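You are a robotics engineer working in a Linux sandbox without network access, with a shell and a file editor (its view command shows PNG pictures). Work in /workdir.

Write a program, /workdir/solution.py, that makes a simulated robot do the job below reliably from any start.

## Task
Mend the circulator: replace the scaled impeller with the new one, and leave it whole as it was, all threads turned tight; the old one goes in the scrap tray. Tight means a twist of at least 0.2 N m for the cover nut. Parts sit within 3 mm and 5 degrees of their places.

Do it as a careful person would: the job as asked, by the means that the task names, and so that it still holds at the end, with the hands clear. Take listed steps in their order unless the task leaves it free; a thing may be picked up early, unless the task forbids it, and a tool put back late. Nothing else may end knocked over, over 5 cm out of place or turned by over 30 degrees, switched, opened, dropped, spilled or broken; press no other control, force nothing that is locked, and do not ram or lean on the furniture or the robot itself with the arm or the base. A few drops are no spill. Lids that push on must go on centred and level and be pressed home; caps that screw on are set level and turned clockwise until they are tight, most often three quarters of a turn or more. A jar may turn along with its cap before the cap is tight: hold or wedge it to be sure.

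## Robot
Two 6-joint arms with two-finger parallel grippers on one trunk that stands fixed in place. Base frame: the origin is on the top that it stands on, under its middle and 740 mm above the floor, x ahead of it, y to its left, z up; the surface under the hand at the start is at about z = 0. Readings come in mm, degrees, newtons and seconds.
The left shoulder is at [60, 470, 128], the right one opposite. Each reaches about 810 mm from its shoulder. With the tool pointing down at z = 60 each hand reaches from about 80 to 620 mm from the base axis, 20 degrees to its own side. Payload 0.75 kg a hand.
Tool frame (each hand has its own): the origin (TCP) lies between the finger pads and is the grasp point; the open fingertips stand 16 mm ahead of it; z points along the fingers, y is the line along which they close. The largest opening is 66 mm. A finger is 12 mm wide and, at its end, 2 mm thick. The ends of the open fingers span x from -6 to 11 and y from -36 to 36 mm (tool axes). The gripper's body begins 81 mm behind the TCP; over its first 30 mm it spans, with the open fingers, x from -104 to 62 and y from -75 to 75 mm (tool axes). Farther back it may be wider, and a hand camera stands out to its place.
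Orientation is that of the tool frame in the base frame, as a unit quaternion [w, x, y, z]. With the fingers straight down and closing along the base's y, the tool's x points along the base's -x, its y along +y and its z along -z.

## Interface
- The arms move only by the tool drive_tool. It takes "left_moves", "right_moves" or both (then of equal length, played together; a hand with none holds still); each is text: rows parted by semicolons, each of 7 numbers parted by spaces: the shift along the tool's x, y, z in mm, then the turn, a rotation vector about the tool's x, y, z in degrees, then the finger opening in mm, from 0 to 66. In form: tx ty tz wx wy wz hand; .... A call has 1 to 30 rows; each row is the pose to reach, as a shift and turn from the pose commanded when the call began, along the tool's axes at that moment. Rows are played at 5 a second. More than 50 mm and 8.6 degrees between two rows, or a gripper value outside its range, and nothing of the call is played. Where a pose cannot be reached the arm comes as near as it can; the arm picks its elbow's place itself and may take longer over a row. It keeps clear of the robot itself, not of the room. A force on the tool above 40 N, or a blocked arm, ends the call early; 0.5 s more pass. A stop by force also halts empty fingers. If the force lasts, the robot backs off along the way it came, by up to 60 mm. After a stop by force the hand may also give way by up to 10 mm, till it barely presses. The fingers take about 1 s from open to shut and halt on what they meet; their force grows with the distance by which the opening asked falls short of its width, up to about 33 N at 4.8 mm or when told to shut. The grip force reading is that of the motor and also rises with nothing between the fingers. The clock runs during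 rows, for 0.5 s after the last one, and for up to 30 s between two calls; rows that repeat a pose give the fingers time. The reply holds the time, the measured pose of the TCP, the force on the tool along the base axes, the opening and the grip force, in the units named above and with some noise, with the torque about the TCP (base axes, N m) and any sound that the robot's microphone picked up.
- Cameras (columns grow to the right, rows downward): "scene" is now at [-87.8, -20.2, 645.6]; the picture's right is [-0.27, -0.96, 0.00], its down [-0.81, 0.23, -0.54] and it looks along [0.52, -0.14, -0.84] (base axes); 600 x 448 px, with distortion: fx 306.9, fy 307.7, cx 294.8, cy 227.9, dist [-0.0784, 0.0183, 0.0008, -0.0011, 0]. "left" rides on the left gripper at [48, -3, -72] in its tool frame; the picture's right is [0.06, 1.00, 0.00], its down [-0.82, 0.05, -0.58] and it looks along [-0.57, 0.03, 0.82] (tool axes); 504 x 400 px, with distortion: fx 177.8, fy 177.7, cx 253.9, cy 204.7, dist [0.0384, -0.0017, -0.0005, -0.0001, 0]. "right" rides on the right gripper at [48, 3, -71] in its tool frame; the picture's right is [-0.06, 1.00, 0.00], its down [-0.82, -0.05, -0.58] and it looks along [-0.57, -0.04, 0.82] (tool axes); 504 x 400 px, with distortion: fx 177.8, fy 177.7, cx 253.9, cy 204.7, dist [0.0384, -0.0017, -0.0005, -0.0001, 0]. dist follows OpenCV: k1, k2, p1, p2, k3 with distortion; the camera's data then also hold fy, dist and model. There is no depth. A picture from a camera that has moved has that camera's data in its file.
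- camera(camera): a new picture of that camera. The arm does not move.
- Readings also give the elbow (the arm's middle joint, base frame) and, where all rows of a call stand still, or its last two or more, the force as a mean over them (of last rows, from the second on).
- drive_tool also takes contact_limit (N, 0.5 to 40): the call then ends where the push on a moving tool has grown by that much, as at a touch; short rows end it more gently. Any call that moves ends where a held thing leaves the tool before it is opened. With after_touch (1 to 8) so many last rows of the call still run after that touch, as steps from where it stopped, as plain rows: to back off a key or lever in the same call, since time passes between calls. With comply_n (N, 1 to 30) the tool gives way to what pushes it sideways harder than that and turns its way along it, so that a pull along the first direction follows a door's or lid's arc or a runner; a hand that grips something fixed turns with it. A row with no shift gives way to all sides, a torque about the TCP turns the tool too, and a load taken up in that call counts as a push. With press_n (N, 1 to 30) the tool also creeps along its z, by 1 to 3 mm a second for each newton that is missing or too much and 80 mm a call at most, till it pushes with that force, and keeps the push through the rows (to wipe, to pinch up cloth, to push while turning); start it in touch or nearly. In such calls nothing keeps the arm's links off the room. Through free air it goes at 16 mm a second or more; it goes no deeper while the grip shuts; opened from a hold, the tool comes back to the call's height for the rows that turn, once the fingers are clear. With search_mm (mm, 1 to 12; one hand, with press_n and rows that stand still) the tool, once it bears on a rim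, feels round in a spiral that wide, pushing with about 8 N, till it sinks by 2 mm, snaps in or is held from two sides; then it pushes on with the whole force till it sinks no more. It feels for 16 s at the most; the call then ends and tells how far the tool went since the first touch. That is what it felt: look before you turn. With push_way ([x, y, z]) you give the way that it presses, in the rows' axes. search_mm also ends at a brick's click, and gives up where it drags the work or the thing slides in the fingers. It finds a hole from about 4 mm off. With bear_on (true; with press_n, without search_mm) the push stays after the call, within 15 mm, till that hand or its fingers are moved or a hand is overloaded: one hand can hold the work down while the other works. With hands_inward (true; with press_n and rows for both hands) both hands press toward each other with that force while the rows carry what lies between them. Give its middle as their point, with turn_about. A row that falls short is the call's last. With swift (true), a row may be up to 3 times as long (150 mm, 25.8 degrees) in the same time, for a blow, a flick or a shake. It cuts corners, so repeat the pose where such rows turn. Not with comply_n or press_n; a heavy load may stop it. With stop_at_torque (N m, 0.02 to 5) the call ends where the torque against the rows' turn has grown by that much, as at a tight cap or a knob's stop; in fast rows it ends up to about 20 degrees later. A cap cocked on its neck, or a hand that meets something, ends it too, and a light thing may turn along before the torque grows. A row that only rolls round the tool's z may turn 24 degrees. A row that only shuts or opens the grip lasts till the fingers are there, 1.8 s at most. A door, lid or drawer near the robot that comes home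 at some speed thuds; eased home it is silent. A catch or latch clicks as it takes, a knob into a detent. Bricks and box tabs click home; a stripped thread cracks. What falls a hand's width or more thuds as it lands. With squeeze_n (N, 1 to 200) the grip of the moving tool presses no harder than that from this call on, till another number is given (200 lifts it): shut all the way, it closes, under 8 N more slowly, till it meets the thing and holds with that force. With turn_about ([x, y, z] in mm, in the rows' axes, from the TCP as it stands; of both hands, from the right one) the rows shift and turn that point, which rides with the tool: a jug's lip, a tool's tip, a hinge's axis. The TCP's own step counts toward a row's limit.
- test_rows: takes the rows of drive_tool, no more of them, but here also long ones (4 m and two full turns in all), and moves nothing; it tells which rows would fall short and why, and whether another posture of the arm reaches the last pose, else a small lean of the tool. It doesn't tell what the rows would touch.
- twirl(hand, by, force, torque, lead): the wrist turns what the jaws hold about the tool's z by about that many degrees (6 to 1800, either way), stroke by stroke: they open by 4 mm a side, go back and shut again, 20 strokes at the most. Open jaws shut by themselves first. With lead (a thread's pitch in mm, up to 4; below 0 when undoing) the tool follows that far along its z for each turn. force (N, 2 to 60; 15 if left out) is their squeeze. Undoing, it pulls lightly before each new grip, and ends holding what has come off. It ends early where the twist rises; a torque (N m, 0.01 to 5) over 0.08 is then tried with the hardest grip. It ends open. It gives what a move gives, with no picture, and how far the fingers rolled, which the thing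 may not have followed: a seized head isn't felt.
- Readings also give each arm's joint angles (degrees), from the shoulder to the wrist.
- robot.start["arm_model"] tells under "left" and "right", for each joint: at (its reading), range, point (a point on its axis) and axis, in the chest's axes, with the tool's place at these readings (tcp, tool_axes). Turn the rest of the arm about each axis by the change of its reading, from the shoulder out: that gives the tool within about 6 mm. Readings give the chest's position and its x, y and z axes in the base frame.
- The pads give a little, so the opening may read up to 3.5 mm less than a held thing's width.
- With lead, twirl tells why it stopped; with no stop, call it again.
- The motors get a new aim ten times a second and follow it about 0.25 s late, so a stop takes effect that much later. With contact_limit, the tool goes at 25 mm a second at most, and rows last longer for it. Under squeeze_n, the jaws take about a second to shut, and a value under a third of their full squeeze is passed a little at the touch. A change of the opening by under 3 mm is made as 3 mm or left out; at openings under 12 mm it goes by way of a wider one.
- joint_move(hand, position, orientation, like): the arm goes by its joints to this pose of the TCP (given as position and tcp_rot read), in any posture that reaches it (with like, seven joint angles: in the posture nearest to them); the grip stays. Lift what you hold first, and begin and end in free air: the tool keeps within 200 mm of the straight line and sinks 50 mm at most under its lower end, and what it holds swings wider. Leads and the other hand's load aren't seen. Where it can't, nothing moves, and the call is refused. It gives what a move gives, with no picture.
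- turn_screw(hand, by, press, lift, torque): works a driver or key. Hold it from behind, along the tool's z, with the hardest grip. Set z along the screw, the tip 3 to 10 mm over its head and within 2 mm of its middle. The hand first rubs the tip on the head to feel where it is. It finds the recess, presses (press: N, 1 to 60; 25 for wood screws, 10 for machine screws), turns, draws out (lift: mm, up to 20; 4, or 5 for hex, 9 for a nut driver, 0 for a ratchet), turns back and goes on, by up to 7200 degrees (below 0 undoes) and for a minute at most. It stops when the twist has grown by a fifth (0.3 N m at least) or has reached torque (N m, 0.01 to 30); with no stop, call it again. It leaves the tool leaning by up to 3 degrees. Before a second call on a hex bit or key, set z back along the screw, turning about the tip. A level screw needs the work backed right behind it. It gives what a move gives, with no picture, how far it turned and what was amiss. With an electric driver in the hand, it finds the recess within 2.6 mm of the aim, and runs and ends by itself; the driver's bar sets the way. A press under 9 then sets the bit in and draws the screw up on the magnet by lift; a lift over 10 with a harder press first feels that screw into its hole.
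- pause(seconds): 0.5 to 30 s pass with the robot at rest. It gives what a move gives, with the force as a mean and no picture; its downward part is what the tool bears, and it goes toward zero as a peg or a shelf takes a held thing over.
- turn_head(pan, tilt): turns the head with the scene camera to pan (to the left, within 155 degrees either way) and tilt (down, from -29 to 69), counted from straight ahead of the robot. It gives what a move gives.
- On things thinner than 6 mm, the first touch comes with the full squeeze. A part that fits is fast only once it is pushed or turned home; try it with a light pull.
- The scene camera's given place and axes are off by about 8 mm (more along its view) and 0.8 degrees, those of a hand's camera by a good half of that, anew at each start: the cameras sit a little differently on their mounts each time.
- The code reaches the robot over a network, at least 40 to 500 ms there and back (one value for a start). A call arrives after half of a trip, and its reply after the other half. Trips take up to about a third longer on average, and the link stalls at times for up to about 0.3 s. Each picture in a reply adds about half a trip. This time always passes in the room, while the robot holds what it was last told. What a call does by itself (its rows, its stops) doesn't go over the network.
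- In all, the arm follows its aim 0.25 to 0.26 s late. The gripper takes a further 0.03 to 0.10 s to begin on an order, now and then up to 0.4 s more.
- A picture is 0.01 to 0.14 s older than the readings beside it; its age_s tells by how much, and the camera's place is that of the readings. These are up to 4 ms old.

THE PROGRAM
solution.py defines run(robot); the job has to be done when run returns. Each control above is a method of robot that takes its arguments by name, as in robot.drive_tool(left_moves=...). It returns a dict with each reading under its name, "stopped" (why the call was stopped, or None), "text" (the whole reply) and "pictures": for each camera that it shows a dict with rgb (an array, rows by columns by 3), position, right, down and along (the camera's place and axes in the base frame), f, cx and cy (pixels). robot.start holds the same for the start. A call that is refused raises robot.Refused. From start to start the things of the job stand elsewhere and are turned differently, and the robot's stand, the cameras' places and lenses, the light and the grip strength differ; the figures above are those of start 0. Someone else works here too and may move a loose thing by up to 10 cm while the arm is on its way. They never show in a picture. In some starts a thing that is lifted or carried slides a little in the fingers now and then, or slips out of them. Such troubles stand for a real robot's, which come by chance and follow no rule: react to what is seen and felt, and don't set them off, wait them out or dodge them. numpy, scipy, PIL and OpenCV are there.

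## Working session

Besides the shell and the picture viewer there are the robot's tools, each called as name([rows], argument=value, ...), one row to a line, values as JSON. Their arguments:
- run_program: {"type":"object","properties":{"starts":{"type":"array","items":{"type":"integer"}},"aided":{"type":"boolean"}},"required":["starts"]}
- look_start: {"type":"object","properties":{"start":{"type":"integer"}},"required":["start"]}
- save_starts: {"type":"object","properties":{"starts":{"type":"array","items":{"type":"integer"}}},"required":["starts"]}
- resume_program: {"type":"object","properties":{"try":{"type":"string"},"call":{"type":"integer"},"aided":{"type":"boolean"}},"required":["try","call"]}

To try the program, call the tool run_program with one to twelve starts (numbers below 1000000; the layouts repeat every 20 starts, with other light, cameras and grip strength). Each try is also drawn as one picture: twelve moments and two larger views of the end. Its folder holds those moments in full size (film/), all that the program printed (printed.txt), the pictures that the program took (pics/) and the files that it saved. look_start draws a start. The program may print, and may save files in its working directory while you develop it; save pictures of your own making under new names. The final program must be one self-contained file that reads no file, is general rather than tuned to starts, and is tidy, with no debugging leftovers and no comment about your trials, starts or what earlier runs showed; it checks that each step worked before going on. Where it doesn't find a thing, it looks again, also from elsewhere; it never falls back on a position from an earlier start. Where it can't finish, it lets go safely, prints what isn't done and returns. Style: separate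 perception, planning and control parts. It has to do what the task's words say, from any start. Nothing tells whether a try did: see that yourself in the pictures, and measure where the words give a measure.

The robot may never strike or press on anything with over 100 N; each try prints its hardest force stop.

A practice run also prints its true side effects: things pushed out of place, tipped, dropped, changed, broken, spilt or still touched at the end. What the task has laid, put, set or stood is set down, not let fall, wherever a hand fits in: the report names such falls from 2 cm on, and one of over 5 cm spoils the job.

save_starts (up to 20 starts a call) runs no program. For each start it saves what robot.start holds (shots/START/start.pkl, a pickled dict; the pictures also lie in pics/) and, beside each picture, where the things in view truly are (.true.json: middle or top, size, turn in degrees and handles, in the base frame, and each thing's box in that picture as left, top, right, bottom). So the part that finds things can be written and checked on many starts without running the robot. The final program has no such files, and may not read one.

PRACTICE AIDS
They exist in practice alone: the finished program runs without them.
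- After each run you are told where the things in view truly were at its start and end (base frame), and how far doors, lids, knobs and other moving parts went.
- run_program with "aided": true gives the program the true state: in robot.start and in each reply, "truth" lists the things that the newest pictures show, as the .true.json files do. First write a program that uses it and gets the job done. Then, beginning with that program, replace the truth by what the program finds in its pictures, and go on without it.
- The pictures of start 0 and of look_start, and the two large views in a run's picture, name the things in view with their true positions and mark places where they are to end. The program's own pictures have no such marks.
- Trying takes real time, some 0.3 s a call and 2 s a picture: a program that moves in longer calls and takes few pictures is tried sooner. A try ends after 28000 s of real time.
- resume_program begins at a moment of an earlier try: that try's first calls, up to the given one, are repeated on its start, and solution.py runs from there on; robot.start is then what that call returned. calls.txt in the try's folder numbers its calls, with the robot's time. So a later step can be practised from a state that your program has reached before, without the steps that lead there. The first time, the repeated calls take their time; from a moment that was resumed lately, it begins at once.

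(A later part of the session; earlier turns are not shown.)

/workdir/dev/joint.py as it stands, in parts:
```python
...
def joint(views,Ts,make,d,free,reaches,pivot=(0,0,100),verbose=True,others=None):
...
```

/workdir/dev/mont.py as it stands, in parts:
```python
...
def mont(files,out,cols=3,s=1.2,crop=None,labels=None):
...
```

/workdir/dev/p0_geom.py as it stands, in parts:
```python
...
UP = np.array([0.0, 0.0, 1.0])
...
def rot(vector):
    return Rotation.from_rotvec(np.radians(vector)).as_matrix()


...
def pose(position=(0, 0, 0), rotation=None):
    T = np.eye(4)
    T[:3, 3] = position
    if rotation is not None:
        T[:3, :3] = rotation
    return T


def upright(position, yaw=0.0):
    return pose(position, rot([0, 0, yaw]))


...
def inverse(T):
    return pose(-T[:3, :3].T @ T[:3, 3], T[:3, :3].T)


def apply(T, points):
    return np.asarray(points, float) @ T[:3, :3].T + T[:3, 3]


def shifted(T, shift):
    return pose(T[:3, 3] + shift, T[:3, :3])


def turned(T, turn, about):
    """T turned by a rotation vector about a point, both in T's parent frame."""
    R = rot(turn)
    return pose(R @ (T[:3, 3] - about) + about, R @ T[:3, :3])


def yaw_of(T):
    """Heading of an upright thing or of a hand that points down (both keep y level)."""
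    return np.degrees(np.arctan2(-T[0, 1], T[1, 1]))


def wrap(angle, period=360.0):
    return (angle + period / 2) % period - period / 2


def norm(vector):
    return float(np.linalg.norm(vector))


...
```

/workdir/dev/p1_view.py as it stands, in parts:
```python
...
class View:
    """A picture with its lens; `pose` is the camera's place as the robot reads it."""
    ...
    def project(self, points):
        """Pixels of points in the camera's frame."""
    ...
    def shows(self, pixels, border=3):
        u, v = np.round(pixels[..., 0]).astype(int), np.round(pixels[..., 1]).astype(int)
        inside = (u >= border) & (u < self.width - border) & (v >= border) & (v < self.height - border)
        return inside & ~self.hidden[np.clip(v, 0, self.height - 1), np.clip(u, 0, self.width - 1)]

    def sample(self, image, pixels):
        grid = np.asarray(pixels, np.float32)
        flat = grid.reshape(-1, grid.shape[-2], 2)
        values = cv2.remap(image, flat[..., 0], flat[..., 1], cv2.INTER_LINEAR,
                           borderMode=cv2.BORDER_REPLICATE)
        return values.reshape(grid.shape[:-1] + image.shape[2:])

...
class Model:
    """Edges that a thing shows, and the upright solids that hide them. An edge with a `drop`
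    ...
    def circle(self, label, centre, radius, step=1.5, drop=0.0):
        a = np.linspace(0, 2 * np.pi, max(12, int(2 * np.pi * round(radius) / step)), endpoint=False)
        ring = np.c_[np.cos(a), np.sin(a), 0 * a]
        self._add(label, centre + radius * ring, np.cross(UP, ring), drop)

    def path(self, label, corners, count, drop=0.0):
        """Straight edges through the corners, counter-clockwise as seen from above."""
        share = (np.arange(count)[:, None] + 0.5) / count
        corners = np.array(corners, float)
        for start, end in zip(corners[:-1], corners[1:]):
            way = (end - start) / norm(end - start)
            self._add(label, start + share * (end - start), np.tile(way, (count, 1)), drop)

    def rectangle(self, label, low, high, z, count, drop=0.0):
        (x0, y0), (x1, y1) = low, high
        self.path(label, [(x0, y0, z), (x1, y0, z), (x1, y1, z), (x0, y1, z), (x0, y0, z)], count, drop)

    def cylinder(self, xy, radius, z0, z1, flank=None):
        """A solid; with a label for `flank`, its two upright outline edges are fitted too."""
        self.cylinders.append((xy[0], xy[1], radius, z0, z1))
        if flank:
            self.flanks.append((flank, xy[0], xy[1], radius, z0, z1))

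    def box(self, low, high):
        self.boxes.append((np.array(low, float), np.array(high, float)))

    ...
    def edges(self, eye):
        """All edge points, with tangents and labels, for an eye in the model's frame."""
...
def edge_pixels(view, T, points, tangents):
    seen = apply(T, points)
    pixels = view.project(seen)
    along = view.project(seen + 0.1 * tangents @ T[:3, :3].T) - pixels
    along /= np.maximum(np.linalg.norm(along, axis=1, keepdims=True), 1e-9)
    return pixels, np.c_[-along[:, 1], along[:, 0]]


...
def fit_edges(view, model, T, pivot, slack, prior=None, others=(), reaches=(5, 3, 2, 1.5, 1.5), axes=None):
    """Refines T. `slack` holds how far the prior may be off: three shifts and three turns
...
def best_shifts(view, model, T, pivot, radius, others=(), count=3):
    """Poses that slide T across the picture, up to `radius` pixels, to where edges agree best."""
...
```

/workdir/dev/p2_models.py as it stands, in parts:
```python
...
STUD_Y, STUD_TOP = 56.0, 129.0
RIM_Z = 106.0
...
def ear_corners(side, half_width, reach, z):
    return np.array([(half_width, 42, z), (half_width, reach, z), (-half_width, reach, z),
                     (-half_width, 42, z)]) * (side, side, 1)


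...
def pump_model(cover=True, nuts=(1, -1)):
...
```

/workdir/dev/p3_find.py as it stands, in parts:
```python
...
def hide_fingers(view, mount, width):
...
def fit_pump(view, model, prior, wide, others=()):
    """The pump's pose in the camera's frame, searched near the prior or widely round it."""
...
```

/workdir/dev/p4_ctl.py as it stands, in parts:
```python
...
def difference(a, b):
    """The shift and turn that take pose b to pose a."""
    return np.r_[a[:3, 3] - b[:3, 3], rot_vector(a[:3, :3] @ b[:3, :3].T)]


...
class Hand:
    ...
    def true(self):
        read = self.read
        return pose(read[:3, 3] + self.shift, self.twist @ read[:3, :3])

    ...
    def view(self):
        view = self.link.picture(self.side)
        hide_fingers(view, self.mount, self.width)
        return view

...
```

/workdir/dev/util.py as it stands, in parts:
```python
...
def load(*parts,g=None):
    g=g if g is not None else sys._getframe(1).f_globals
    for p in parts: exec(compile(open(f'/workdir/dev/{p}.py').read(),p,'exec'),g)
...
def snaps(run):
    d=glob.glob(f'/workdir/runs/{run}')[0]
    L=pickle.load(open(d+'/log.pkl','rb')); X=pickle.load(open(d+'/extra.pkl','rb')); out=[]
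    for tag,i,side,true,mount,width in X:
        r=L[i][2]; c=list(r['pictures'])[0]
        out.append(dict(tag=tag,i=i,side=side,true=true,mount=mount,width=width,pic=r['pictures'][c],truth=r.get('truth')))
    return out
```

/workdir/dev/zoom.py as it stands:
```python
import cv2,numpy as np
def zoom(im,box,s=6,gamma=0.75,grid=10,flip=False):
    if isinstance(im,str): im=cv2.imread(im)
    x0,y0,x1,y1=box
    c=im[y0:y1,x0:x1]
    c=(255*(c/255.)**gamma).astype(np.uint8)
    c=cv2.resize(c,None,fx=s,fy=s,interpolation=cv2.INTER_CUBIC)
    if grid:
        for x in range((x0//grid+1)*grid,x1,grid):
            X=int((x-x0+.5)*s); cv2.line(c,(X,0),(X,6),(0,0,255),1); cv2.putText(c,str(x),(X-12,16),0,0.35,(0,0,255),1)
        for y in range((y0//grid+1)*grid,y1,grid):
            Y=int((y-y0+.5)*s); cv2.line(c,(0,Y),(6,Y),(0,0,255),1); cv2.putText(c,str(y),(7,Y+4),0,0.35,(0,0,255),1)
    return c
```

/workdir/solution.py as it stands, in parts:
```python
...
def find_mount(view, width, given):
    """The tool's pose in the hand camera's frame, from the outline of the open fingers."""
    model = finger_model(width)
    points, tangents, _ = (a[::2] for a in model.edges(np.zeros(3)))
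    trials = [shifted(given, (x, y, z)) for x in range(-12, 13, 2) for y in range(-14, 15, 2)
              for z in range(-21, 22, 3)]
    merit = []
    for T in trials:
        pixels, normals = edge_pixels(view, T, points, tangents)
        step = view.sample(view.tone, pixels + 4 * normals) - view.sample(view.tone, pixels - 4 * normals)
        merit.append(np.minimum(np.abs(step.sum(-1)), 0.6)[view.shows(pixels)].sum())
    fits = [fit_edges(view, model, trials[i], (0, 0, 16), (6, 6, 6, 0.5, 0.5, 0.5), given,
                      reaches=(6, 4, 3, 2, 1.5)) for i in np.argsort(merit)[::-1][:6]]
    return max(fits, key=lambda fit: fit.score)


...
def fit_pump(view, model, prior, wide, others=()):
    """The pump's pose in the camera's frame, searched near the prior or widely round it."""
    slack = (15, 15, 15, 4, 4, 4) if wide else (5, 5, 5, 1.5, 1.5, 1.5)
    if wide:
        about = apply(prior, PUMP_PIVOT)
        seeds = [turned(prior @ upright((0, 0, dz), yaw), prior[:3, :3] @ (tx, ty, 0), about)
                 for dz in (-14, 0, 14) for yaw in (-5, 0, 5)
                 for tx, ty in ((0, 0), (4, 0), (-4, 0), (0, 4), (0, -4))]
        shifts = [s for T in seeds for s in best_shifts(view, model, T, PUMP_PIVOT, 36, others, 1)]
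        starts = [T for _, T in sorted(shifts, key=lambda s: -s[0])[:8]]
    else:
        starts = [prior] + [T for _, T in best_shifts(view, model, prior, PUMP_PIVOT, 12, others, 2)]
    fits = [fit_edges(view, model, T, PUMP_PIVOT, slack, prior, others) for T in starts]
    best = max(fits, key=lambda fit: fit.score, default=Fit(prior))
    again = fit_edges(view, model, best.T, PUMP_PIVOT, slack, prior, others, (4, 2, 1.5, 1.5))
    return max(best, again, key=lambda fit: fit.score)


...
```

View /workdir/tmp/a.png

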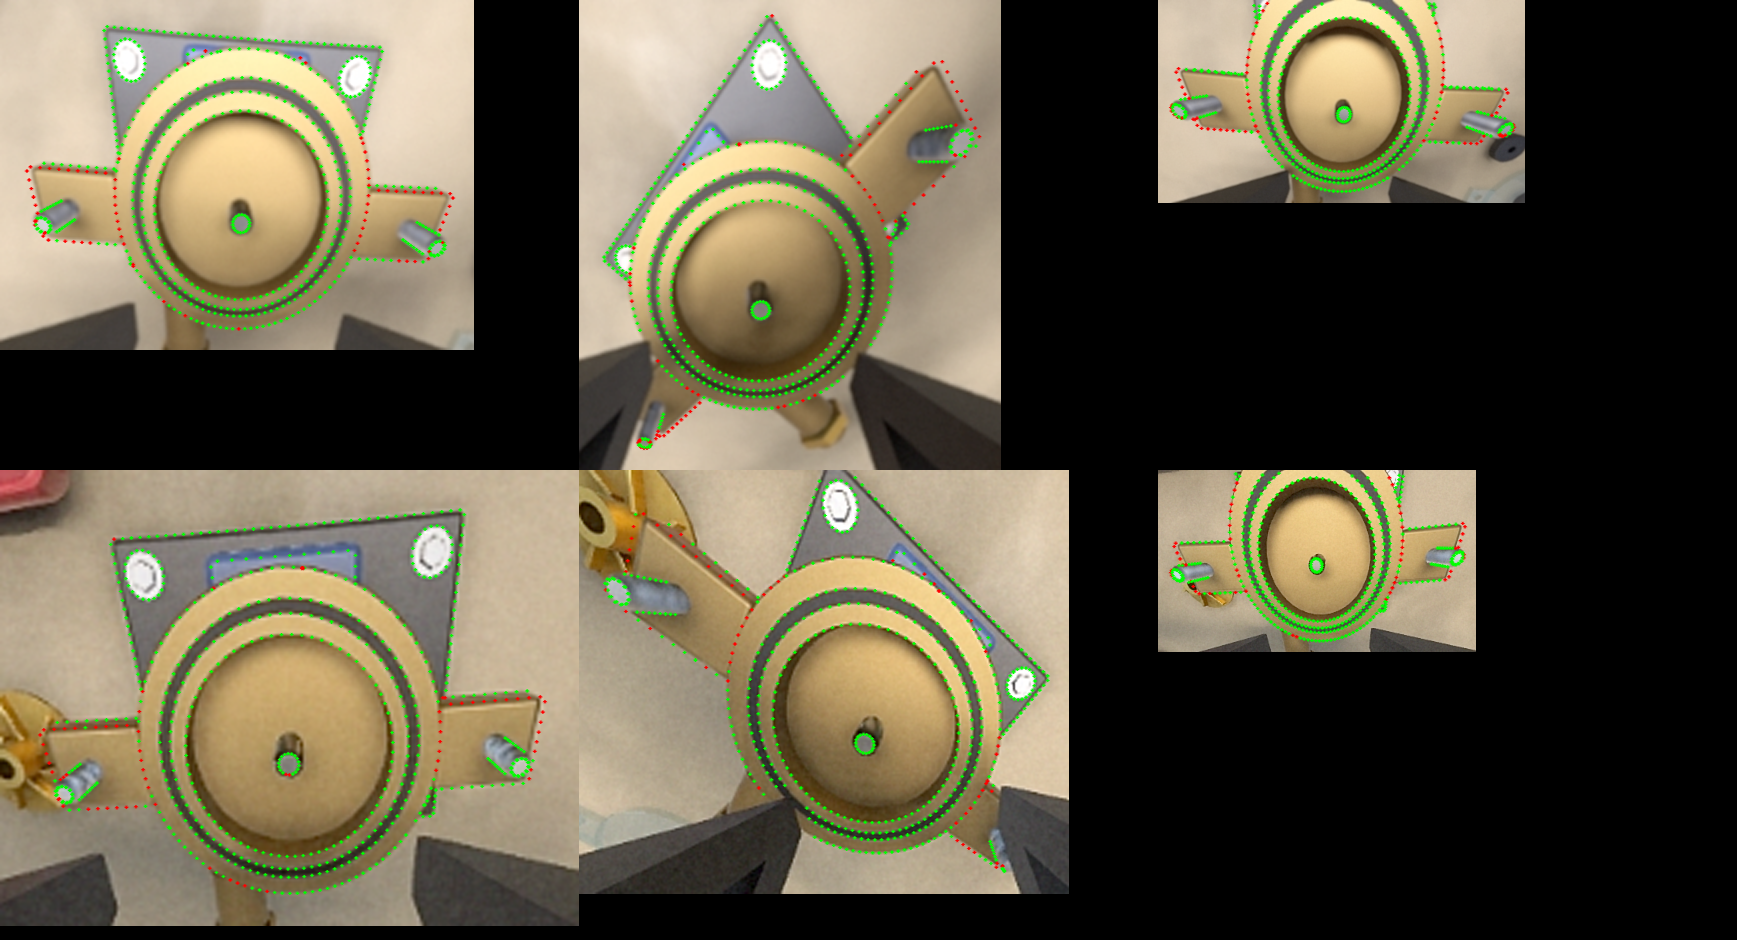

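```bash
cd /workdir/dev; cat > d4.py <<'EOF'
from util import *
load('p0_geom','p1_view','p2_models','p3_find','joint')
S=snaps('008_start0')+snaps('008_start10')
def prep(s):
    v=View(s['pic']); hide_fingers(v,s['mount'],s['width']); return v
def mk(d):
    model = Model()
    model.rectangle("plate", (-d['px'], -d['py']), (d['px'], d['py']), d['pz'], 40, drop=d['pz'])
    for x in (1, -1):
        for y in (1, -1):
            model.circle("washer", (x*d['wx'], y*d['wy'], d['wz']), d['wr'], 2)
    model.cylinder((0, 0), 41, 5, 80)
    model.box((-45.4, -22.1, 25), (-20, 22.1, 55))
    model.rectangle("terminal", (-45.4, -22.1), (-20, 22.1), 55, 10)
    model.box((20, -32, 84), (75, -8, RIM_Z))
    model.cylinder((0, 0), 41.7, 81.7, 105.9, "housingf")
    model.circle("housingl", (0, 0, 81.7), 41.7, 2.5)
    for k in ('r1','r2','r3','r4'):
        model.circle(k, (0, 0, d['zo'] if k in ('r2','r3') else d['zr']), d[k], 2.5)
    model.box((-10.9, -66.7, 96), (10.9, 66.7, 103))
    for side in (1, -1):
        model.path("ear", ear_corners(side, d['ew'], d['el'], d['ez']), 9,drop=d['ez']-d['eb'])
        model.circle("stud", (0, side * STUD_Y, d['zt']), d['rt'],1)
        model.cylinder((0,side*56),3.05,106,127,'studf')
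    model.circle('shaft',(0,0,d['zs']),d['rs'],1)
    return model
V=[];Ts=[];SS=[]
for s in S:
    if s['tag'] in('empty',):
        W=upright((270,100,0)) if s['side']=='left' else upright((220,-100,0))
        v=prep(s); f=fit_pump(v,pump_model(False,()),inverse(s['true']@inverse(s['mount']))@W,False); V.append(v);Ts.append(f.T)
d=dict(px=55.4,py=65.3,pz=3.7,wx=44.4,wy=54.4,wz=5.9,wr=7.35,r1=28.9,r2=33.1,r3=36.,r4=41.7,zo=106.,zr=106.,ew=11.,el=67.,ez=104.,eb=96.,zt=128.6,rt=2.,zs=111.8,rs=2.75)
d,T2=joint(V,Ts,mk,d,['px','py','wx','wy','wz','r1','r2','r3','r4','zo','ew','el','ez','eb','zt','zs','rs'],[3,2,2,1.5,1.5,1.5,1.5,1.5])
print([difference(inverse(a),inverse(b)) for a,b in zip(T2,Ts)][::3])
EOF
python3 d4.py
cat > c1.py <<'EOF'
from util import *
load('p0_geom','p1_view')
def things(t): return t['things'] if isinstance(t,dict) else t
rows=[]
for n in range(20):
    st=pickle.load(open(f'/workdir/shots/{n}/start.pkl','rb')); v=View(st['pictures']['scene'])
    t=things(json.load(open(f'/workdir/shots/{n}/pics/000_scene.true.json')))
    gx,gy=np.meshgrid(np.arange(50,450,10),np.arange(-350,350,10)); G=np.c_[gx.ravel(),gy.ravel(),0*gx.ravel()]
    im=np.log(cv2.GaussianBlur(v.rgb.astype(np.float32),(0,0),1)+8)
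    F=np.dstack([im.mean(2),im[...,0]-im[...,1],im[...,2]-im[...,1]])
    px=v.project(apply(inverse(v.pose),G)); ok=v.shows(px); f=v.sample(F,px[ok]); med=np.median(f,0)
    near=f[(abs(f[:,1]-med[1])<.06)&(abs(f[:,2]-med[2])<.1)]
    s=f'{n} table {med} sd {near.std(0)} {len(near)/len(f):.2f}'
    for name,dz in (('new impeller',-8),('scrap tray',0),('cover nut',8)):
        x=[x for x in t if x['name']==name and 'centre' in x]
        if x:
            p=v.project(apply(inverse(v.pose),np.array(x[0]['centre'])+(0,0,dz)+np.array([[a,b,0] for a in(-6,0,6) for b in(-6,0,6)])*(2 if name!='cover nut' else .5)))
            s+=f' {name[:5]} {np.median(v.sample(F,p),0)-med}'
    print(s)
EOF
python3 c1.py
```

```text
0.938 {'px': 55.63, 'py': 65.52, 'wx': 44.55, 'wy': 54.89, 'wz': 4.61, 'r1': 28.93, 'r2': 33.13, 'r3': 35.98, 'r4': 41.6, 'zo': 106.18, 'ew': 10.9, 'el': 67.28, 'ez': 104.59, 'eb': 96.21, 'zt': 128.64, 'zs': 111.91, 'rs': 2.74}
{'r4': np.float64(0.81), 'housingf': np.float64(0.69), 'washer': np.float64(0.98), 'r3': np.float64(1.0), 'ear': np.float64(0.91), 'terminal': np.float64(0.8), 'plate': np.float64(0.95), 'shaft': np.float64(0.97), 'housingl': np.float64(0.84), 'studf': np.float64(0.91), 'stud': np.float64(0.9), 'r2': np.float64(1.0), 'r1': np.float64(1.0)}
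0 table [ 5.08  0.04 -0.12] sd [0.16 0.01 0.01] 0.84 new i [-0.33  0.13 -0.52] scrap [-0.37  1.04  0.25] cover [-0.48 -0.03  0.05]
1 table [ 4.95  0.07 -0.16] sd [0.15 0.01 0.01] 0.81 new i [-0.45  0.2  -0.66] scrap [-0.75  0.94  0.25] cover [-0.71 -0.04  0.11]
2 table [ 4.77  0.13 -0.21] sd [0.14 0.01 0.02] 0.71 new i [-0.67  0.23 -0.7 ] scrap [-0.43  1.03  0.28] cover [-0.92 -0.06  0.15]
3 table [ 4.89  0.1  -0.23] sd [0.16 0.01 0.01] 0.76 new i [-0.68  0.2  -0.71] scrap [-0.36  1.04  0.27] cover [-0.6  -0.1   0.19]
4 table [ 4.79  0.07 -0.2 ] sd [0.16 0.01 0.01] 0.83 new i [-0.36  0.16 -0.59] scrap [-0.4   0.98  0.26] cover [-0.78 -0.09  0.19]
5 table [ 4.75  0.07 -0.18] sd [0.12 0.01 0.02] 0.77 new i [-0.32  0.1  -0.32] scrap [-0.36  1.    0.26] cover [ 0.05 -0.    0.01]
6 table [ 4.81  0.09 -0.14] sd [0.12 0.01 0.02] 0.75 new i [-0.23  0.13 -0.53] scrap [-0.5   1.1   0.27] cover [-1.05 -0.05  0.11]
7 table [ 4.89  0.1  -0.22] sd [0.14 0.01 0.02] 0.70 new i [-0.51  0.18 -0.62] scrap [-0.47  1.08  0.29] cover [-0.78 -0.08  0.22]
8 table [ 4.91  0.13 -0.25] sd [0.19 0.01 0.02] 0.83 new i [-0.09  0.12 -0.54] scrap [-0.71  1.    0.25] cover [-0.12 -0.09  0.08]
9 table [ 4.83  0.07 -0.2 ] sd [0.16 0.01 0.02] 0.82 new i [-0.23  0.13 -0.53] scrap [-0.78  0.91  0.22] cover [-0.96 -0.09  0.17]
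10 table [ 5.08  0.11 -0.2 ] sd [0.1  0.01 0.01] 0.85 new i [-0.61  0.2  -0.66] scrap [-0.33  0.94  0.27] cover [-0.7  -0.07  0.16]
11 table [ 4.89  0.11 -0.23] sd [0.15 0.01 0.01] 0.87 new i [-0.29  0.15 -0.59] scrap [-0.76  0.97  0.26] cover [-0.73 -0.09  0.21]
12 table [ 4.82  0.1  -0.22] sd [0.17 0.01 0.01] 0.85 new i [-0.12  0.06 -0.17] scrap [-0.61  0.96  0.25] cover [-0.03  0.01  0.  ]
13 table [ 4.9   0.1  -0.17] sd [0.11 0.01 0.02] 0.72 new i [-0.48  0.2  -0.64] scrap [-0.48  1.07  0.29] cover [-0.59 -0.05  0.05]
14 table [ 5.17  0.12 -0.22] sd [0.1  0.01 0.01] 0.79 new i [-0.6   0.17 -0.59] cover [-0.84 -0.09  0.19]
15 table [ 4.85  0.1  -0.24] sd [0.13 0.01 0.02] 0.79 new i [-0.31  0.17 -0.65] scrap [-0.45  1.03  0.29] cover [-0.46 -0.04  0.09]
16 table [ 5.12 -0.   -0.14] sd [0.14 0.01 0.02] 0.71 new i [-0.56  0.18 -0.62] scrap [-0.48  1.04  0.26] cover [-0.73 -0.08  0.17]
17 table [ 5.    0.08 -0.21] sd [0.16 0.01 0.02] 0.85 new i [-0.39  0.17 -0.6 ] scrap [-0.78  0.96  0.26] cover [-1.15 -0.07  0.17]
18 table [ 4.88  0.09 -0.16] sd [0.13 0.01 0.02] 0.73 new i [-0.37  0.14 -0.5 ] scrap [-0.45  1.03  0.27] cover [-0.48 -0.03  0.08]
19 table [ 4.88  0.1  -0.23] sd [0.17 0.01 0.02] 0.77 new i [-0.29  0.13 -0.58] scrap [-0.3   0.97  0.26] cover [-0.61 -0.1   0.19]Traceback (most recent call last):
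  File "/workdir/dev/d4.py", line 34, in <module>
    print([difference(inverse(a),inverse(b)) for a,b in zip(T2,Ts)][::3])
           ^^^^^^^^^^
NameError: name 'difference' is not defined
```

```bash
cd /workdir/dev; cat > p2_models.py <<'EOF'
# ======================================================================================
# Perception, part 2: the shapes and colours of the fingers, the circulator and its parts.
# The pump's frame stands on the table under the shaft, x towards the outlet, y along the
# studs. A part's frame lies in the middle of its underside.
# ======================================================================================

STUD_Y, STUD_TOP, SHAFT_TOP, RIM_Z = 56.0, 129.0, 112.0, 106.0
THREAD_PITCH, THREAD_LENGTH = 1.0, 6.0
TRAY_HALF, TRAY_FLOOR, TRAY_RIM = np.array([70.0, 55.0]), 4.0, 30.0


def finger_corners(width, side):
    """The near and far corners of a fingertip, and a point up the edge from each."""
    corners = np.array([(15.57, 17.65, -20), (8.35, 0.42, 17.09), (-1.42, 0.03, 16.03), (-14.58, 3.72, -20)])
    return corners * (1, side, 1) + (0, side * width / 2, 0)


def finger_model(width):
    model = Model()
    for side in (1, -1):
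        near_root, near, far, far_root = finger_corners(width, side)
        model.path("finger", [near, near_root], 30)
        model.path("finger", [near, far], 10)
        model.path("finger", [far, far_root], 30)
    return model


def add_ears(model, z, thickness):
    for side in (1, -1):
        corners = np.array([(10.9, 42, z), (10.9, 67.2, z), (-10.9, 67.2, z), (-10.9, 42, z)])
        model.path("ear", corners * (side, side, 1), 12, drop=thickness)


def pump_model():
    model = Model()
    model.rectangle("plate", (-55.6, -65.5), (55.6, 65.5), 3.7, 40, drop=3.7)
    for x in (44.5, -44.5):
        for y in (54.9, -54.9):
            model.circle("washer", (x, y, 4.6), 7.35, 2)
    model.cylinder((0, 0), 41, 5, 80)
    model.box((-45.4, -22.1, 25), (-20, 22.1, 55))
    model.rectangle("terminal", (-45.4, -22.1), (-20, 22.1), 55, 10)
    model.box((20, -32, 84), (75, -8, RIM_Z - 1))
    model.cylinder((0, 0), 41.6, 81.7, RIM_Z, "housing")
    model.circle("housing", (0, 0, 81.7), 41.6, 2.5)
    for radius in (28.9, 33.1, 36.0, 41.6):
        model.circle("rim", (0, 0, RIM_Z), radius, 2.5)
    model.box((-10.9, -67, 96.3), (10.9, 67, 104.5))
    add_ears(model, 104.6, 8.4)
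    model.circle("shaft", (0, 0, SHAFT_TOP), 2.75, 1)
    for side in (1, -1):
        model.circle("stud", (0, side * STUD_Y, STUD_TOP - 0.4), 2.0)
        model.cylinder((0, side * STUD_Y), 3.05, 113, STUD_TOP - 2, "stud")
    return model


def nut_model():
    model = Model()
    model.cylinder((0, 0), 13.15, 6.7, 15, "head")
    model.cylinder((0, 0), 7.5, 0, 6.7)
    model.circle("head", (0, 0, 16), 13.15, 1.2)
    model.circle("head", (0, 0, 6.7), 13.15, 1.2)
    model.circle("bore", (0, 0, 16), 3.1, 1)
    return model


def cover_model():
    model = Model()
    model.cylinder((0, 0), 13.3, 8.6, 36, "pipe")
    for radius, z in ((13.3, 36), (10.25, 36), (13.3, 8.6)):
        model.circle("pipe", (0, 0, z), radius)
    model.circle("glass", (0, 0, 8), 42, 2.5, drop=8)
    add_ears(model, 8, 8)
    for side in (1, -1):
        model.circle("ear", (0, side * STUD_Y, 8), 3.95)
    return model


def impeller_model():
    model = Model()
    model.cylinder((0, 0), 8.05, 10, 26, "hub")
    model.cylinder((0, 0), 25.8, 0.3, 3)
    model.circle("hub", (0, 0, 26), 8.05, 1.2)
    model.circle("bore", (0, 0, 26), 4.1, 1)
    model.circle("disc", (0, 0, 3.4), 26, 2, drop=3)
    return model


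def patch(half_x, half_y, at=(0, 0), step=2.0):
    """Points that fill a rectangle."""
    x, y = np.meshgrid(*(np.linspace(-h, h, int(2 * h / step) + 1) for h in (half_x, half_y)))
    return np.c_[x.ravel(), y.ravel()] + at


def ring(inner, outer, at=(0, 0), step=2.0):
    points = patch(outer, outer, step=step)
    radius = np.hypot(*points.T)
    return points[(radius >= inner) & (radius <= outer)] + at


def band(inner, outer, step=2.0):
    """Points between two rectangles, given by their half sizes."""
    points = patch(*outer, step=step)
    return points[(np.abs(points) >= inner).any(1)]


def mirrored(points):
    return np.vstack([points * (x, y) for x in (1, -1) for y in (1, -1)])


# A thing's signs: which stuff shows at which height and where, as seen from above.
PUMP_SIGNS = [("grey", 4, band((46, 56), (52, 62))), ("table", 0, band((64, 74), (74, 84))),
              ("blue", 50, ring(0, 45)), ("thing", RIM_Z, ring(0, 38)),
              ("thing", RIM_Z, mirrored(patch(6, 10, (0, STUD_Y))))]
TRAY_SIGNS = [("red", TRAY_RIM, band(TRAY_HALF - 14, TRAY_HALF - 3)), ("red", TRAY_RIM, patch(*TRAY_HALF)),
              ("not red", TRAY_RIM, band(TRAY_HALF + 3, TRAY_HALF + 14))]


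class Kind:
    """A sort of part. `grip` is the height of the TCP over its underside when it is held and
    `width` the opening then; `seat` is the height of its underside in the pump, `pin` that of
    the tip of the shaft or stud that it goes on; `yaws` are the headings that differ."""

    def __init__(self, model, signs, radius, height, grip, width, seat, pin, yaws=(0,)):
        self.model, self.signs, self.radius, self.height = model, signs, radius, height
        self.grip, self.width, self.seat, self.pin, self.yaws = grip, width, seat, pin, yaws
        self.opening = width + 18
        self.pivot = UP * height / 2


NUT = Kind(nut_model(), [("grey", 14, ring(0, 10)), ("table", 8, ring(22, 30))],
           radius=13, height=16, grip=21, width=24.5, seat=114, pin=STUD_TOP)
COVER = Kind(cover_model(), [("grey", 6, ring(14, 37)), ("grey", 6, mirrored(patch(7, 9, (0, 54)))),
                             ("table", 4, mirrored(np.vstack([patch(6, 8, (26, 56)), patch(5, 12, (54, 12))])))],
             radius=68, height=36, grip=29, width=26, seat=RIM_Z, pin=STUD_TOP, yaws=range(0, 180, 10))
NEW_IMPELLER = Kind(impeller_model(), [("brass", 6, ring(0, 22)), ("thing", 6, ring(14, 22)),
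                                       ("table", 3, ring(33, 42))],
                    radius=26, height=26, grip=30, width=15, seat=92, pin=SHAFT_TOP)
OLD_IMPELLER = Kind(impeller_model(), [("grey", 6, ring(0, 14)), ("grey", 6, ring(14, 22)),
                                       ("not grey", 3, ring(33, 42))],
                    radius=26, height=26, grip=30, width=15, seat=92, pin=SHAFT_TOP)
PUMP_MODEL = pump_model()


EOF
cat > p3_find.py <<'EOF'
# ======================================================================================
# Perception, part 3: finding things, roughly by their colours and finely by their edges.
# ======================================================================================

def ramp(values, none, full):
    return np.clip((values - none) / (full - none), 0, 1)


class Plan:
    """A picture laid out on level planes round a point, its colours judged against the table's."""

    CELL = 3.0

    def __init__(self, view, camera, centre, half):
        self.view, self.camera = view, camera
        self.xy = np.stack(np.meshgrid(*(c + np.arange(-h, h + 1, self.CELL) for c, h in zip(centre, half)),
                                       indexing="ij"), -1)
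        logs = np.log(cv2.GaussianBlur(view.rgb.astype(np.float32), (0, 0), 0.8) + 8)
        self.colour = np.dstack([logs.mean(2), logs[..., 0] - logs[..., 1], logs[..., 2] - logs[..., 1]])
        self.layers, self.table = {}, np.zeros(3, np.float32)
        colour, seen = self.layer(0)
        if seen.any():
            self.table = self.commonest(colour[seen])

    @staticmethod
    def commonest(colours):
        counts, reds, blues = np.histogram2d(colours[:, 1], colours[:, 2], 50, ((-0.2, 0.35), (-0.5, 0.05)))
        i, j = np.unravel_index(cv2.GaussianBlur(counts, (0, 0), 1.5).argmax(), counts.shape)
        off = np.abs(colours[:, 1:] - (reds[i], blues[j])).max(1)
        return np.median(colours[off <= off.min() + 0.06], 0)

    def layer(self, z):
        if z not in self.layers:
            seen = apply(inverse(self.camera), np.dstack([self.xy, np.full(self.xy.shape[:2], z)]))
            pixels = self.view.project(seen)
            self.layers[z] = self.view.sample(self.colour, pixels), self.view.shows(pixels) & (seen[..., 2] > 20)
        return self.layers[z]

    def stuff(self, name, z):
        """How much each cell at height z looks like a stuff, from 0 to 1, and which cells are seen."""
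        colour, seen = self.layer(z)
        light, red, blue = np.moveaxis(colour - self.table, -1, 0)
        cool = blue - red
        table = ramp(np.abs(cool), 0.14, 0.07) * ramp(np.abs(red), 0.1, 0.05) * ramp(light, -1.3, -0.9)
        kinds = {"table": table, "thing": 1 - table, "red": ramp(red, 0.4, 0.65), "blue": ramp(cool, 0.55, 0.8),
                 "grey": ramp(cool, 0.05, 0.12) * ramp(red, 0.15, 0.05),
                 "brass": ramp(blue, -0.1, -0.25) * ramp(red, 0.55, 0.4)}
        return (1 - kinds[name[4:]] if name.startswith("not ") else kinds[name]), seen

    def share(self, values, seen, points):
        """For each cell, the mean value at the points round it; unseen ones count for little."""
        cells = np.round(points / self.CELL).astype(int)
        reach = np.abs(cells).max()
        kernel = np.zeros((2 * reach + 1, 2 * reach + 1), np.float32)
        np.add.at(kernel, tuple((cells + reach).T), 1 / len(cells))
        total, weight = (cv2.filter2D(a.astype(np.float32), -1, kernel, borderType=cv2.BORDER_CONSTANT)
                         for a in (values * seen, seen))
        return np.maximum(total, 0) / (0.75 * weight + 0.25)

    def spot(self, signs, yaws=(0,), taken=(), count=1):
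        """The likeliest upright poses of a thing with these signs, as (score, pose), best first.
        `taken` lists (xy, radius) of places where it cannot be."""
        maps = [self.stuff(name, z) for name, z, _ in signs]
        scores = np.array([np.prod([self.share(*found, points @ rot([0, 0, yaw])[:2, :2].T)
                                    for found, (_, _, points) in zip(maps, signs)], 0) for yaw in yaws])
        best, found = scores.max(0) ** (1 / len(signs)), []
        for _ in range(count):
            for xy, radius in [*taken, *((T[:2, 3], 30) for _, T in found)]:
                best[np.linalg.norm(self.xy - xy, axis=-1) < radius] = 0
            i, j = np.unravel_index(cv2.GaussianBlur(best, (0, 0), 1).argmax(), best.shape)
            found.append((float(best[i, j]), upright((*self.xy[i, j], 0), yaws[scores[:, i, j].argmax()])))
        return found


def find_mount(view, width, given):
    """The tool's pose in the hand camera's frame, from the outline of the open fingers."""
    model = finger_model(width)
    points, tangents, _ = (a[::2] for a in model.edges(np.zeros(3)))
    trials = [shifted(given, (x, y, z)) for x in range(-12, 13, 2) for y in range(-14, 15, 2)
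              for z in range(-21, 22, 3)]
    merit = []
    for T in trials:
        pixels, normals = edge_pixels(view, T, points, tangents)
        step = view.sample(view.tone, pixels + 4 * normals) - view.sample(view.tone, pixels - 4 * normals)
        merit.append(np.minimum(np.abs(step.sum(-1)), 0.6)[view.shows(pixels)].sum())
    fits = [fit_edges(view, model, trials[i], (0, 0, 16), (6, 6, 6, 0.5, 0.5, 0.5), given,
                      reaches=(6, 4, 3, 2, 1.5)) for i in np.argsort(merit)[::-1][:6]]
    return max(fits, key=lambda fit: fit.score)


def hide_fingers(view, mount, width):
    mask = np.zeros((view.height, view.width), np.uint8)
    for side in (1, -1):
        corners = finger_corners(width, side)
        corners[3] += (corners[3] - corners[2]) * 0.8
        outline = view.project(apply(mount, corners))
        rim = view.width if side > 0 else 0
        polygon = np.vstack([[rim, view.height + 400], [rim, outline[0, 1] - 3], outline,
                             [outline[3, 0], view.height + 400]])
        cv2.fillPoly(mask, [np.round(polygon).astype(np.int32)], 1)
    view.hidden = cv2.dilate(mask, np.ones((7, 7), np.uint8)) > 0


def fit_near(view, model, prior, pivot, slack, radius, nudges=((0, 0, 0, 0),), others=(), count=3):
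    """The best fit within `radius` pixels of the prior. Each nudge is a further pose to start
    from: a rise and a rotation vector in the model's frame."""
    seeds = [prior @ turned(pose(UP * rise), turn, pivot) for rise, *turn in nudges]
    shifts = [s for T in seeds for s in best_shifts(view, model, T, pivot, radius, others, 2)]
    starts = [prior] + [T for _, T in sorted(shifts, key=lambda s: -s[0])[:count]]
    best = max((fit_edges(view, model, T, pivot, slack, prior, others) for T in starts), key=lambda fit: fit.score)
    again = fit_edges(view, model, best.T, pivot, slack, prior, others, (4, 2, 1.5, 1.5))
    return max(best, again, key=lambda fit: fit.score)


def fit_pump(view, prior, others=(), wide=False):
    """The pump's pose in the camera's frame, searched near the prior or widely round it."""
    if not wide:
        return fit_near(view, PUMP_MODEL, prior, UP * 100, (5, 5, 5, 1.5, 1.5, 1.5), 12, others=others)
    nudges = [(rise, x, y, yaw) for rise in (-14, 0, 14) for yaw in (-5, 0, 5)
              for x, y in ((0, 0), (4, 0), (-4, 0), (0, 4), (0, -4))]
    return fit_near(view, PUMP_MODEL, prior, UP * 100, (15, 15, 15, 4, 4, 4), 36, nudges, others, 8)


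def find_pump(plan):
    """The pump's pose from a plan of the whole table, or None."""
    found = []
    for score, rough in plan.spot(PUMP_SIGNS, range(0, 180, 15), count=3):
        for yaw in (0, 180):
            prior = inverse(plan.camera) @ rough @ upright((0, 0, 0), yaw)
            fit = fit_near(plan.view, PUMP_MODEL, prior, UP * 50, (20, 20, 1, 0.3, 0.3, 15), 6,
                           [(0, 0, 0, turn) for turn in (-14, -7, 0, 7, 14)], count=5)
            found.append((score * fit.score, plan.camera @ fit.T))
    score, T = max(found, key=lambda f: f[0])
    return upright((T[0, 3], T[1, 3], 0), yaw_of(T)) if score > 0.15 else None


def fit_standing(view, kind, prior, radius=12, others=()):
    """A part that stands upright near the prior, in the camera's frame."""
    shaped = len(kind.yaws) > 1
    nudges = [(0, 0, 0, yaw) for yaw in ((-6, 0, 6) if shaped else (0,))]
    return fit_near(view, kind.model, prior, kind.pivot, (8, 8, 3, 1, 1, 10 if shaped else 0.1), radius, nudges, others)


def fit_held(view, kind, prior):
    """A part between the fingers, where it may have slid or tipped, in the camera's frame."""
    twist = 3 if len(kind.yaws) > 1 else 0.1
    fit = fit_near(view, kind.model, prior, kind.pivot, (2, 2, 1.5, 1, 1, twist), 6)
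    nudges = [(rise, 0, tip, 0) for rise in (-6, -3, 0) for tip in (-12, -6, 0, 6, 12)]
    slid = fit_near(view, kind.model, prior, kind.pivot, (5, 5, 5, 6, 6, twist), 15, nudges, count=4)
    return slid if slid.score > fit.score + 0.04 else fit


EOF
cat > c2.py <<'EOF'
from util import *
load('p0_geom','p1_view','p2_models','p3_find')
def things(t): return t['things'] if isinstance(t,dict) else t
ims=[]
for n in range(20):
    st=pickle.load(open(f'/workdir/shots/{n}/start.pkl','rb')); v=View(st['pictures']['scene'])
    t=things(json.load(open(f'/workdir/shots/{n}/pics/000_scene.true.json')))
    g=lambda k:([x for x in t if x['name']==k and 'centre' in x]+[dict(centre=[0,0,0],yaw=0)])[0]
    t0=time.time(); P=Plan(v,v.pose,(250,0),(300,480))
    sp=P.spot(PUMP_SIGNS,range(0,180,15),count=2)
    W=find_pump(P); s=f'{n} pump {sp[0][0]:.2f} {sp[1][0]:.2f} {sp[0][1][:2,3]-g("pump cover")["centre"][:2]} {yaw_of(sp[0][1]):.0f}'
    if W is not None: s+=f' -> {W[:2,3]-g("pump cover")["centre"][:2]} {yaw_of(W):.1f}'
    for nm,sg,yw in (('new impeller',NEW_IMPELLER.signs,(0,)),('scrap tray',TRAY_SIGNS,range(0,180,10))):
        f=P.spot(sg,yw,taken=[(W[:2,3],70)] if W is not None else [],count=2); s+=f' | {nm[:3]} {f[0][0]:.2f} {f[1][0]:.2f} {f[0][1][:2,3]-g(nm)["centre"][:2]} {wrap(yaw_of(f[0][1])-g(nm)["yaw"],180):.0f}'
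    print(s,round(time.time()-t0,1))
    ims.append((np.dstack([P.stuff(k,0)[0] for k in ('grey','table','brass')])*P.layer(0)[1][...,None]*255).astype(np.uint8)[::-1,::-1].copy())
mont(ims,'/workdir/tmp/a.png',5,1.1)
EOF
python3 c2.py
```

```text
0 pump 0.65 0.55 [-26. -13.] 90 -> [-7.63 -5.48] -98.9 | new 1.00 0.54 [-7. -9.] -66 | scr 0.96 0.73 [-8. -8.] -2 2.2
1 pump 0.65 0.57 [-11. -13.] 90 -> [ 4.65 -9.98] -105.7 | new 1.00 0.43 [  2. -10.] -85 | scr 0.97 0.71 [ -3. -12.] 0 2.2
2 pump 0.56 0.55 [7. 5.] 105 -> [10.94  4.16] 102.8 | new 0.91 0.63 [16.  6.] 39 | scr 0.99 0.73 [9. 6.] 0 2.2
3 pump 0.62 0.57 [-6.  1.] 165 -> [1.77 0.68] -0.2 | new 1.00 0.53 [2. 1.] 5 | scr 0.97 0.73 [-5.  2.] 2 2.3
4 pump 0.66 0.58 [-23.  -7.] 90 -> [-6.74  0.88] -98.9 | new 1.00 0.53 [-4. -3.] -26 | scr 0.97 0.71 [-10.  -4.] -2 2.1
5 pump 0.60 0.53 [-36.  15.] 90 -> [-19.86  14.03] 77.0 | new 1.00 0.56 [-12.  13.] -88 | scr 0.98 0.71 [-13.  17.] -2 2.1
6 pump 0.62 0.53 [-3.  0.] 90 -> [15.73  0.49] -77.2 | new 1.00 0.67 [15.  1.] -58 | scr 0.97 0.71 [17.  1.] 0 2.1
7 pump 0.59 0.58 [-41.  -6.] 90 -> [ 3.54 -4.61] -103.8 | new 1.00 0.55 [0. 0.] -27 | scr 0.98 0.72 [0. 3.] 1 2.1
8 pump 0.67 0.62 [-4. 22.] -0 -> [-1.48 23.61] 1.6 | new 1.00 0.55 [-3. 18.] -29 | scr 0.97 0.74 [-5. 24.] 3 2.2
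9 pump 0.65 0.58 [-11.   8.] 90 -> [8.05 8.26] 77.1 | new 1.00 0.57 [ 5. 10.] -11 | scr 0.97 0.72 [0. 9.] 0 2.3
10 pump 0.64 0.56 [-21.   7.] 90 -> [-7.6   4.16] -107.1 | new 1.00 0.56 [3. 5.] -73 | scr 0.96 0.72 [6. 5.] 5 2.3
11 pump 0.66 0.62 [-13.   1.] 90 -> [2.31 3.01] 77.8 | new 1.00 0.47 [-2.  1.] -29 | scr 0.97 0.71 [-5.  2.] 0 2.2
12 pump 0.66 0.60 [-31.  13.] 90 -> [-12.26  14.03] 77.5 | new 1.00 0.46 [-17.  15.] -53 | scr 0.96 0.75 [-20.  14.] -3 2.1
13 pump 0.60 0.53 [19. -5.] -0 -> [19.61 -4.57] -1.0 | new 1.00 0.47 [20. -2.] -2 | scr 0.99 0.73 [15.  2.] 0 2.0
14 pump 0.60 0.55 [-7. -7.] 75 -> [-2.17 -2.11] -102.7 | new 0.97 0.71 [-5. -4.] 19 | scr 0.98 0.72 [ 262. -150.] -90 2.1
15 pump 0.67 0.61 [ -8. -16.] 90 -> [  6.76 -12.28] 78.5 | new 1.00 0.43 [  5. -14.] -15 | scr 0.96 0.73 [  4. -13.] -2 2.0
16 pump 0.57 0.53 [5. 4.] -0 -> [8.51 3.35] 178.9 | new 1.00 0.63 [6. 8.] 55 | scr 0.98 0.72 [ 1. 11.] 0 2.1
17 pump 0.70 0.63 [8. 4.] -0 -> [11.11  4.1 ] 0.3 | new 1.00 0.48 [8. 5.] 38 | scr 0.95 0.74 [2. 8.] 1 2.1
18 pump 0.62 0.56 [-15.  -2.] 15 -> [-8.12 -1.51] 179.5 | new 1.00 0.56 [-12.   3.] -76 | scr 0.98 0.72 [-16.   2.] 0 2.1
19 pump 0.64 0.56 [-11.  -1.] 90 -> [3.88 2.47] 77.7 | new 1.00 0.42 [5. 1.] 18 | scr 0.99 0.72 [2. 8.] 1 2.2
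```

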